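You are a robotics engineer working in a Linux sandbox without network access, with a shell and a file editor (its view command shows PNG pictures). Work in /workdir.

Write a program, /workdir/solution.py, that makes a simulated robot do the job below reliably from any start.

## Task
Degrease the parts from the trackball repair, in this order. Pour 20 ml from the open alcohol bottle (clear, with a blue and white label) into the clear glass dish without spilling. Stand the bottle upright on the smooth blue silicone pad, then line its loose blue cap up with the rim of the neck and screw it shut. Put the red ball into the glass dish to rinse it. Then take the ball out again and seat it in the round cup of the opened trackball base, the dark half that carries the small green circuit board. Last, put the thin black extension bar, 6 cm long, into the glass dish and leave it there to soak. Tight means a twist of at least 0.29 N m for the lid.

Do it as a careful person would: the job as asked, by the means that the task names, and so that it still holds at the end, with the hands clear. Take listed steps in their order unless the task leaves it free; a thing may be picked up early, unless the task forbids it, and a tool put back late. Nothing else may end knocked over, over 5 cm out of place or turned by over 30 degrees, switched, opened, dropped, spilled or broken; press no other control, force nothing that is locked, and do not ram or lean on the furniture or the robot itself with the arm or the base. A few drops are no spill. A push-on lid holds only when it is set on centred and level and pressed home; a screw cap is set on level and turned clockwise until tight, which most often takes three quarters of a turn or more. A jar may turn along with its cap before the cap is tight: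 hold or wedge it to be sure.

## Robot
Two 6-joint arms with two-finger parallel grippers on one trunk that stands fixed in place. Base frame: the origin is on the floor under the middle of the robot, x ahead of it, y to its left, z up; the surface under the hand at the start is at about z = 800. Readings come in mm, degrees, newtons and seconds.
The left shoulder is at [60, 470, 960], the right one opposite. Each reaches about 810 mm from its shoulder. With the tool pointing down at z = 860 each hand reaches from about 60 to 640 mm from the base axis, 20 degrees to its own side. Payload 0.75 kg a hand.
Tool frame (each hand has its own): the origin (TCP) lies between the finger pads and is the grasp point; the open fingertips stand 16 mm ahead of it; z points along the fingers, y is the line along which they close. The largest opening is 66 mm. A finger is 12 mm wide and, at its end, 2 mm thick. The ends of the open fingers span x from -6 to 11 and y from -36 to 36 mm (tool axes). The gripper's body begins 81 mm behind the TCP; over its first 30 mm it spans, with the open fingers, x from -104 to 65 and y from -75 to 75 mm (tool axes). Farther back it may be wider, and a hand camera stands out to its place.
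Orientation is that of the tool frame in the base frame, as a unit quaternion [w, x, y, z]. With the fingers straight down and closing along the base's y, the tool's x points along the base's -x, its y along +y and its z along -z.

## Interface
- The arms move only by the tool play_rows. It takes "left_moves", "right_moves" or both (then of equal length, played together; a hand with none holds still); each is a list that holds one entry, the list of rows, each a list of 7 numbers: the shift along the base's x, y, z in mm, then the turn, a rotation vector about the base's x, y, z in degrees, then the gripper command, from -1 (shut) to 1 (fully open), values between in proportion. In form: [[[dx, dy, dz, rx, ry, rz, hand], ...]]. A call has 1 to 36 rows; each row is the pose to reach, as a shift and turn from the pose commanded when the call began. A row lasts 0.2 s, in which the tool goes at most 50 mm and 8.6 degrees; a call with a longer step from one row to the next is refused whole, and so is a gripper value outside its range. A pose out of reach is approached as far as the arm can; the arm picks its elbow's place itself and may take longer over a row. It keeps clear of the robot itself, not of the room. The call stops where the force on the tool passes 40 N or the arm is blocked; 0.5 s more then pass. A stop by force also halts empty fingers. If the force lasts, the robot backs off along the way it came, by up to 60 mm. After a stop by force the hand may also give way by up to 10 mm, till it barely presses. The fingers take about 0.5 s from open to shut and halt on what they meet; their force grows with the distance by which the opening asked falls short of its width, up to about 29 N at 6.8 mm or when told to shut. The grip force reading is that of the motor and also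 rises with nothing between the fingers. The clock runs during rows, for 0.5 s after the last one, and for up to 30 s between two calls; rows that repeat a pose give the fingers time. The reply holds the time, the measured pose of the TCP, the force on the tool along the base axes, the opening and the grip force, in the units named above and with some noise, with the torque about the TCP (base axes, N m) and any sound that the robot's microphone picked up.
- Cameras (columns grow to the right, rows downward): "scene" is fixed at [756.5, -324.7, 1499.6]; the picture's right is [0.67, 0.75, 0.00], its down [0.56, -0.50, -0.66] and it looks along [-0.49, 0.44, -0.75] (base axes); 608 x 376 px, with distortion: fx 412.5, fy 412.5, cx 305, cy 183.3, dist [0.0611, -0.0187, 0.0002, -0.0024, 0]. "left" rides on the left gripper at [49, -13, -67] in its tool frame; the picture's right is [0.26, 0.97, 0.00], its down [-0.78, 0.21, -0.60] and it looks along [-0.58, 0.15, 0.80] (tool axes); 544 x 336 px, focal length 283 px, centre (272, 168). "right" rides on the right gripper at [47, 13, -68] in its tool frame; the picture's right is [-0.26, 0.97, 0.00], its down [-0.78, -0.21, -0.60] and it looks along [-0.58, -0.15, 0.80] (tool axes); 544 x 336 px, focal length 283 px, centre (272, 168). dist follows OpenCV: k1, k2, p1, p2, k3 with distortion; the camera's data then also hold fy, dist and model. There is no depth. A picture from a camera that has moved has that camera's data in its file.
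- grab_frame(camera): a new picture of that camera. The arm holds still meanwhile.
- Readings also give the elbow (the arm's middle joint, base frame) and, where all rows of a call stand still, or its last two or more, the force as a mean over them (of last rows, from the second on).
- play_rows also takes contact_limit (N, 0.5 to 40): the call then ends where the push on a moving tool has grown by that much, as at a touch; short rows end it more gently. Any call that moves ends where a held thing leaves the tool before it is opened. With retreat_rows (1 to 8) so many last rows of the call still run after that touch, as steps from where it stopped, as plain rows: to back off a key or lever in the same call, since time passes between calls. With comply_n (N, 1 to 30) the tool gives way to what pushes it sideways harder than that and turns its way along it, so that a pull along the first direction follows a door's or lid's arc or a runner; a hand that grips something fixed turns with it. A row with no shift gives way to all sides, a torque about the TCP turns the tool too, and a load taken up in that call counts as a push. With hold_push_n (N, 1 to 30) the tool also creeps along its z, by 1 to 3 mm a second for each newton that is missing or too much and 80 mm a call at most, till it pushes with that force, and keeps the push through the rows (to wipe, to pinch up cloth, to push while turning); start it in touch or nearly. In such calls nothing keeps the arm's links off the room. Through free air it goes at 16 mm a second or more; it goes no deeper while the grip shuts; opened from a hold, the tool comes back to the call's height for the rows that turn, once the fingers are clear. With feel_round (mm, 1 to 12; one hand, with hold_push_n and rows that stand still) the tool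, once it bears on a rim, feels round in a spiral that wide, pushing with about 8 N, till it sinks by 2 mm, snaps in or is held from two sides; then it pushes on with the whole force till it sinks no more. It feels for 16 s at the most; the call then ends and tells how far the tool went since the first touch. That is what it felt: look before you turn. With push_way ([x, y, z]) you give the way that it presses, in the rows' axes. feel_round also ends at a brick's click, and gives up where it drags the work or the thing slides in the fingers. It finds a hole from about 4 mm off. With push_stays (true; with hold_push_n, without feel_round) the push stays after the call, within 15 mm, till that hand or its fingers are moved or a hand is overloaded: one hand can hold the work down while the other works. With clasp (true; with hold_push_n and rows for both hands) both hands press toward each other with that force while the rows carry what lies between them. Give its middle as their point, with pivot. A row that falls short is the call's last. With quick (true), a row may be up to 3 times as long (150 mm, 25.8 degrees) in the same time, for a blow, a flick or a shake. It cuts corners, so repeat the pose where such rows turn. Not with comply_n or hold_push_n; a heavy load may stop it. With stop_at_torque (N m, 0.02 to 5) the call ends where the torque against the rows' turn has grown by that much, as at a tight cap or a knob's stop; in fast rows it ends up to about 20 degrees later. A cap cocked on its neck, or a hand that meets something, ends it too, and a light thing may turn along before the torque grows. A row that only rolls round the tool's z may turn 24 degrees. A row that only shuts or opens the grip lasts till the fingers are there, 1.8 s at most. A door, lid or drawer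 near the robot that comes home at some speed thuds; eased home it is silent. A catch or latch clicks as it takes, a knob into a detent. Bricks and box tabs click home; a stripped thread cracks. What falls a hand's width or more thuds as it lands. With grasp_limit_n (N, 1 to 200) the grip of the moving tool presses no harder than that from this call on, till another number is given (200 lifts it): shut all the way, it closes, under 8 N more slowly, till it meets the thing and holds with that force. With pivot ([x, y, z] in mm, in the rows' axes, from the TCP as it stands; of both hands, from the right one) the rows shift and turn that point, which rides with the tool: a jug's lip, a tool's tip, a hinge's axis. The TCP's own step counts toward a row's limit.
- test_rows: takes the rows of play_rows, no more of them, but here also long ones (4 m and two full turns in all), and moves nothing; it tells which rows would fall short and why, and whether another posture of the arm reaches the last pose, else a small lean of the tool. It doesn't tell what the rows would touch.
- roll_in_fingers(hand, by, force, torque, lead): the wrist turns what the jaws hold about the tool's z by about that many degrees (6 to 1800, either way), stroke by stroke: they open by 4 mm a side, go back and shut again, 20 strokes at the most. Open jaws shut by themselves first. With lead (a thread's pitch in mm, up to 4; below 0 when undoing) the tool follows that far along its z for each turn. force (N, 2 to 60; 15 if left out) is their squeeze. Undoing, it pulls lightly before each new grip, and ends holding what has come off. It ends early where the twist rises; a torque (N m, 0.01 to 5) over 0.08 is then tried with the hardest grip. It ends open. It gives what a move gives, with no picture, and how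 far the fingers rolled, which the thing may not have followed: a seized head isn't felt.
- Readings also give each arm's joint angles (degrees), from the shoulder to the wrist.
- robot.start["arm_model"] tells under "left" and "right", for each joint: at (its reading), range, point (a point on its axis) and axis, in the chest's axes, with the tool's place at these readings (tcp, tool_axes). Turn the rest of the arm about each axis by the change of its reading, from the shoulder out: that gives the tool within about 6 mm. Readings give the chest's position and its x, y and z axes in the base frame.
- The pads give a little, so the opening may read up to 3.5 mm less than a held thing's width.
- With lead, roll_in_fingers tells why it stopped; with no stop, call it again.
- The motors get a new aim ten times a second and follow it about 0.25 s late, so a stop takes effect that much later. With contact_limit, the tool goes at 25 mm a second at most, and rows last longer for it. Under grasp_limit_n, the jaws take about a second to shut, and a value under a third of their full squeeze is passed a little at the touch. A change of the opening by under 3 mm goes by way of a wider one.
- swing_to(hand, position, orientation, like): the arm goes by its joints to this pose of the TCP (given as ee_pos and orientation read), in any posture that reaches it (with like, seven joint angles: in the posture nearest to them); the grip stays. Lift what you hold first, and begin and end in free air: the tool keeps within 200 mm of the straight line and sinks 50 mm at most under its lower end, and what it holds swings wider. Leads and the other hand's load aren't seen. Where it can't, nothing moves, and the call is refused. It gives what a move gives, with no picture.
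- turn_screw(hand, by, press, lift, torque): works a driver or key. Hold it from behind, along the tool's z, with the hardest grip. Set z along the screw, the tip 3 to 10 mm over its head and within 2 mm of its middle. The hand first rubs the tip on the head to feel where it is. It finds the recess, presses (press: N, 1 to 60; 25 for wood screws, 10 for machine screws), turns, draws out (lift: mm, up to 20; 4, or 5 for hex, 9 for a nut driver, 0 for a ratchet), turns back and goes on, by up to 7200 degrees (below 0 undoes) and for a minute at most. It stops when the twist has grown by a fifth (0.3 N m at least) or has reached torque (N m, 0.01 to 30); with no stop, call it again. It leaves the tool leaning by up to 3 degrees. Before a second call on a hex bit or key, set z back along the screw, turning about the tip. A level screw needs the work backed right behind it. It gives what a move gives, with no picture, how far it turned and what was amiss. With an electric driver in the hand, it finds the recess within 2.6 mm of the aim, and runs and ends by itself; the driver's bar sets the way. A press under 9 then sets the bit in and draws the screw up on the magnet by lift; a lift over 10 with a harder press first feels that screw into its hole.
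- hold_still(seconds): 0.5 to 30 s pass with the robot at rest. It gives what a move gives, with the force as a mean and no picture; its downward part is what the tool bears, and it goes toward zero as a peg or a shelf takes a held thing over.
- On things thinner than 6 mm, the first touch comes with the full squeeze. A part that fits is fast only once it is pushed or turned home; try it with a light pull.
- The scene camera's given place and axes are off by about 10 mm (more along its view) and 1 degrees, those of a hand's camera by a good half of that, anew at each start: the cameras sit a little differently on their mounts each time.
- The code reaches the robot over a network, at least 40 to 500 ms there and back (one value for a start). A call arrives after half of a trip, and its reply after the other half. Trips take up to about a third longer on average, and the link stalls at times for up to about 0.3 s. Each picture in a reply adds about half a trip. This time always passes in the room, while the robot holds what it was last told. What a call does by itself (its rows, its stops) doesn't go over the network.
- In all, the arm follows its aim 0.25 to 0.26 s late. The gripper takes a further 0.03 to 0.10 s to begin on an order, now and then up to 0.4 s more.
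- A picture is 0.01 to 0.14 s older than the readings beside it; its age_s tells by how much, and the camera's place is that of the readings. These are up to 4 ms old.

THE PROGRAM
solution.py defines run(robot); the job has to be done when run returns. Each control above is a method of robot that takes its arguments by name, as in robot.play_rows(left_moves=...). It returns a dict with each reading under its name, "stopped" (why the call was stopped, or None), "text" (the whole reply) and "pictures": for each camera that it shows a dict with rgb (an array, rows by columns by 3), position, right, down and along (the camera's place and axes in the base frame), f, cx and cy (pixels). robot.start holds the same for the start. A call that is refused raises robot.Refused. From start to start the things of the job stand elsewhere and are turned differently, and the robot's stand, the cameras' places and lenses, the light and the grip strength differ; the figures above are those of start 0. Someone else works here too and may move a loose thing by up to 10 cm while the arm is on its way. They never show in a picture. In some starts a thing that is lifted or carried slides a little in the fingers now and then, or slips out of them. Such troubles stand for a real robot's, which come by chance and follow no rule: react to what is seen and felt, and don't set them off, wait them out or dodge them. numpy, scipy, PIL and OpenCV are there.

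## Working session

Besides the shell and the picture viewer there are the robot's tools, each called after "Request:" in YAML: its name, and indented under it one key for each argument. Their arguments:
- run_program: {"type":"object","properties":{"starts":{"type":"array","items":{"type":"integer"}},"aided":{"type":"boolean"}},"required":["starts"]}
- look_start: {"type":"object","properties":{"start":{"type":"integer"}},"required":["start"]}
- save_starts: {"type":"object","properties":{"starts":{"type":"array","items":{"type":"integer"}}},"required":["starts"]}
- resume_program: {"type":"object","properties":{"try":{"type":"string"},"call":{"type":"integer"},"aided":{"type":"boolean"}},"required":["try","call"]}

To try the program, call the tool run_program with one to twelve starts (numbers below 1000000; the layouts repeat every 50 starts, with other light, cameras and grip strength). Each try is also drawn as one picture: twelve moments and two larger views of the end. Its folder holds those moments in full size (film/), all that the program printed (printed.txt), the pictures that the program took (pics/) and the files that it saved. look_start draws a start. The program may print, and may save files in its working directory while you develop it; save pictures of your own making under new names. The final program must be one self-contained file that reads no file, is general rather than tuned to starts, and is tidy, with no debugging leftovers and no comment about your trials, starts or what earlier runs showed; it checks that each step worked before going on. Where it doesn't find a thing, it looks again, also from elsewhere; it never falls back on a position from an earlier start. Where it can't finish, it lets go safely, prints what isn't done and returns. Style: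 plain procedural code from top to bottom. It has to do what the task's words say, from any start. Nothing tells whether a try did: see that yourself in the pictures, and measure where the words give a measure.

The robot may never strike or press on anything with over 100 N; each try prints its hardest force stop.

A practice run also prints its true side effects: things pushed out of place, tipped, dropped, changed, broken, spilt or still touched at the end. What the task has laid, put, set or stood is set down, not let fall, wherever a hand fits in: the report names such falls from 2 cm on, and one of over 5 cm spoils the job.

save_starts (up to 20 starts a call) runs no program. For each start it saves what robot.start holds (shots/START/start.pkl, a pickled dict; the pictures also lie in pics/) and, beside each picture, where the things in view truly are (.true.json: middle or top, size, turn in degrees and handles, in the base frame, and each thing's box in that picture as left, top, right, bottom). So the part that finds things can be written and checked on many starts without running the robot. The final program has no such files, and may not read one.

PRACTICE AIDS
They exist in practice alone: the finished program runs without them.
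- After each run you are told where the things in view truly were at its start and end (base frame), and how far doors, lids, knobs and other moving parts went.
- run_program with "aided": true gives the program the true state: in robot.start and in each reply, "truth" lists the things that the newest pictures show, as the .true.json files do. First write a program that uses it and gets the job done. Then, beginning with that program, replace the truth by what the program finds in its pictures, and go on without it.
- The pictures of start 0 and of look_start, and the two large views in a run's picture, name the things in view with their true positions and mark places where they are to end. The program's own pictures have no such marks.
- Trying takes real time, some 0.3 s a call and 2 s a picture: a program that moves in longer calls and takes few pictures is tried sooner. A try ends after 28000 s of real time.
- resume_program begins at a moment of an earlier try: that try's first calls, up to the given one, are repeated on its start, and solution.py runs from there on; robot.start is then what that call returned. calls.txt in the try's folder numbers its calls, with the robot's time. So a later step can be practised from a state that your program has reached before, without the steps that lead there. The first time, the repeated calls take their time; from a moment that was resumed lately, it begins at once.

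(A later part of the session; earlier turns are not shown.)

View /workdir/runs/043_start48/film.png

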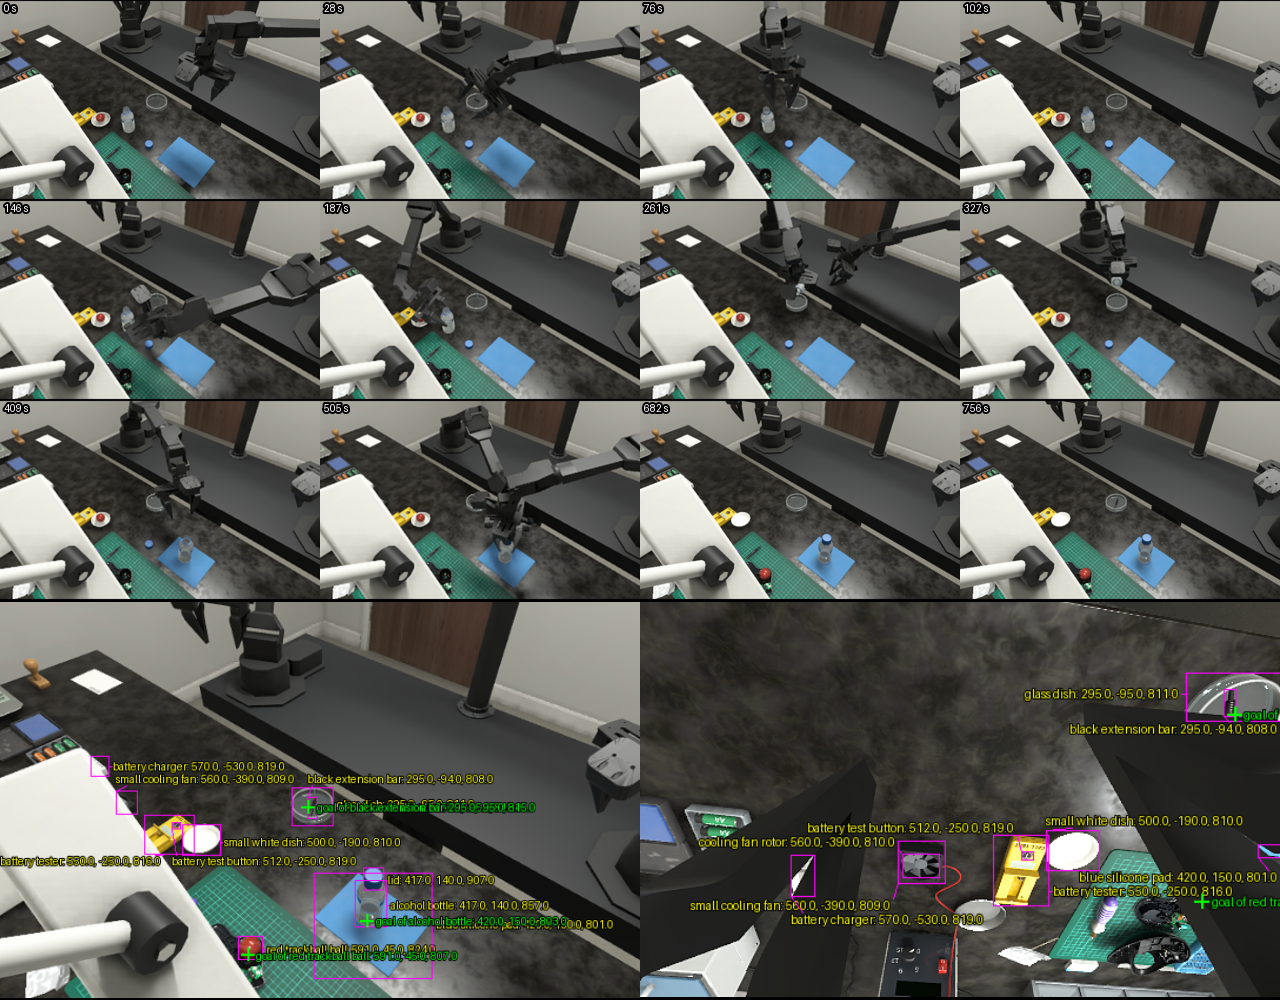

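View /workdir/runs/043_start46/film.png

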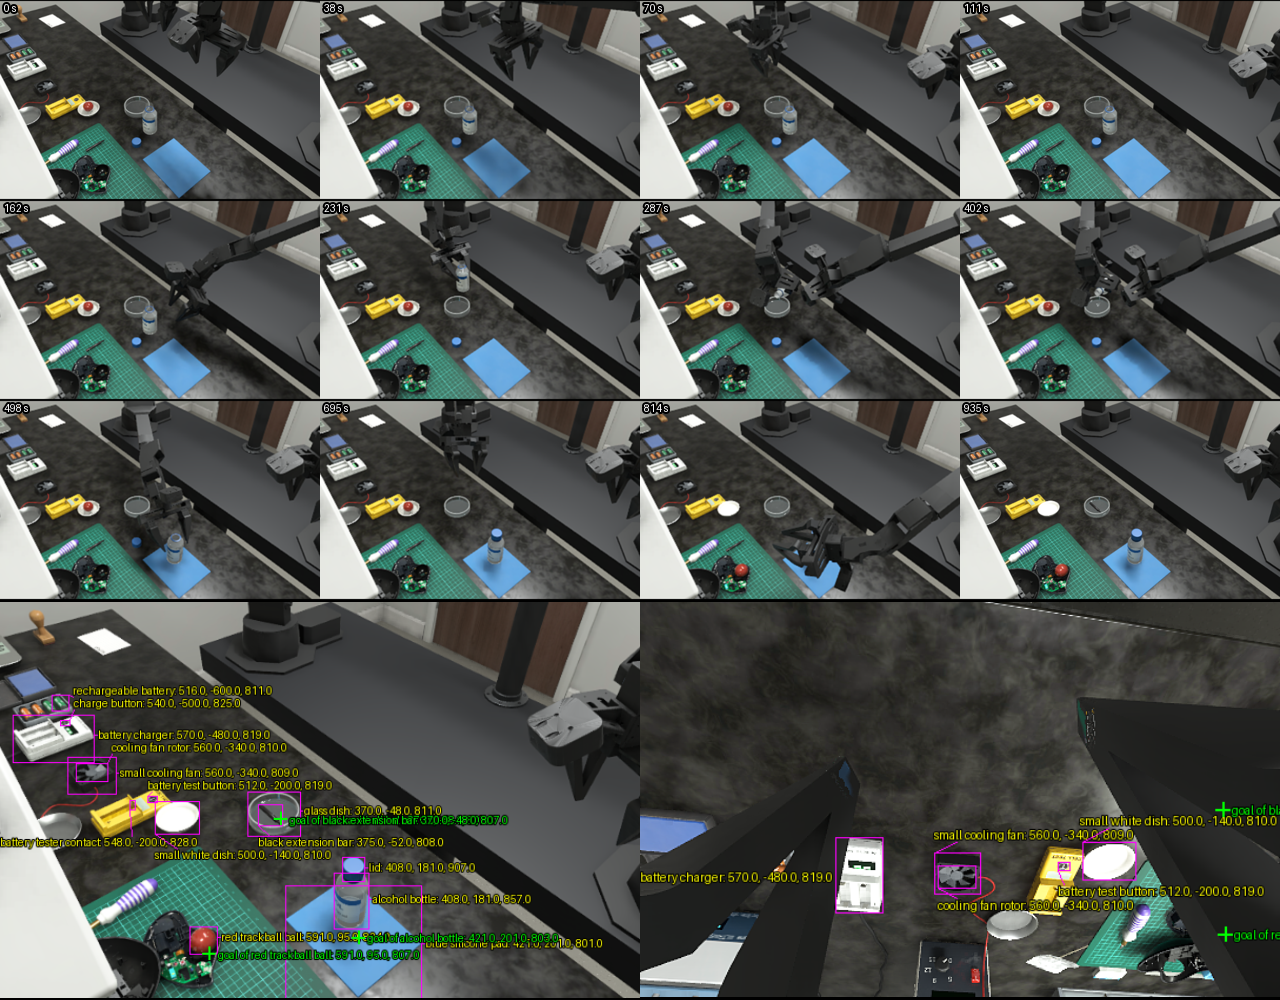

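```bash
cd /workdir && for s in 40 41 42 43 44 45 46 47 48 49; do cmp solution.py runs/043_start$s/solution.py && echo "== $s (same file)"; cat runs/043_start$s/printed.txt; done
```

```text
== 40 (same file)
Poured 19.8 ml.
The job is done.
== 41 (same file)
Poured 19.7 ml.
The job is done.
== 42 (same file)
Poured 19.5 ml.
The job is done.
== 43 (same file)
Poured 19.8 ml.
The job is done.
== 44 (same file)
Poured 20.5 ml.
The job is done.
== 45 (same file)
Poured 19.5 ml.
The job is done.
== 46 (same file)
Poured 19.7 ml.
The job is done.
== 47 (same file)
Poured 20.5 ml.
The job is done.
== 48 (same file)
Poured 20.2 ml.
The job is done.
== 49 (same file)
Poured 20.1 ml.
The job is done.
```

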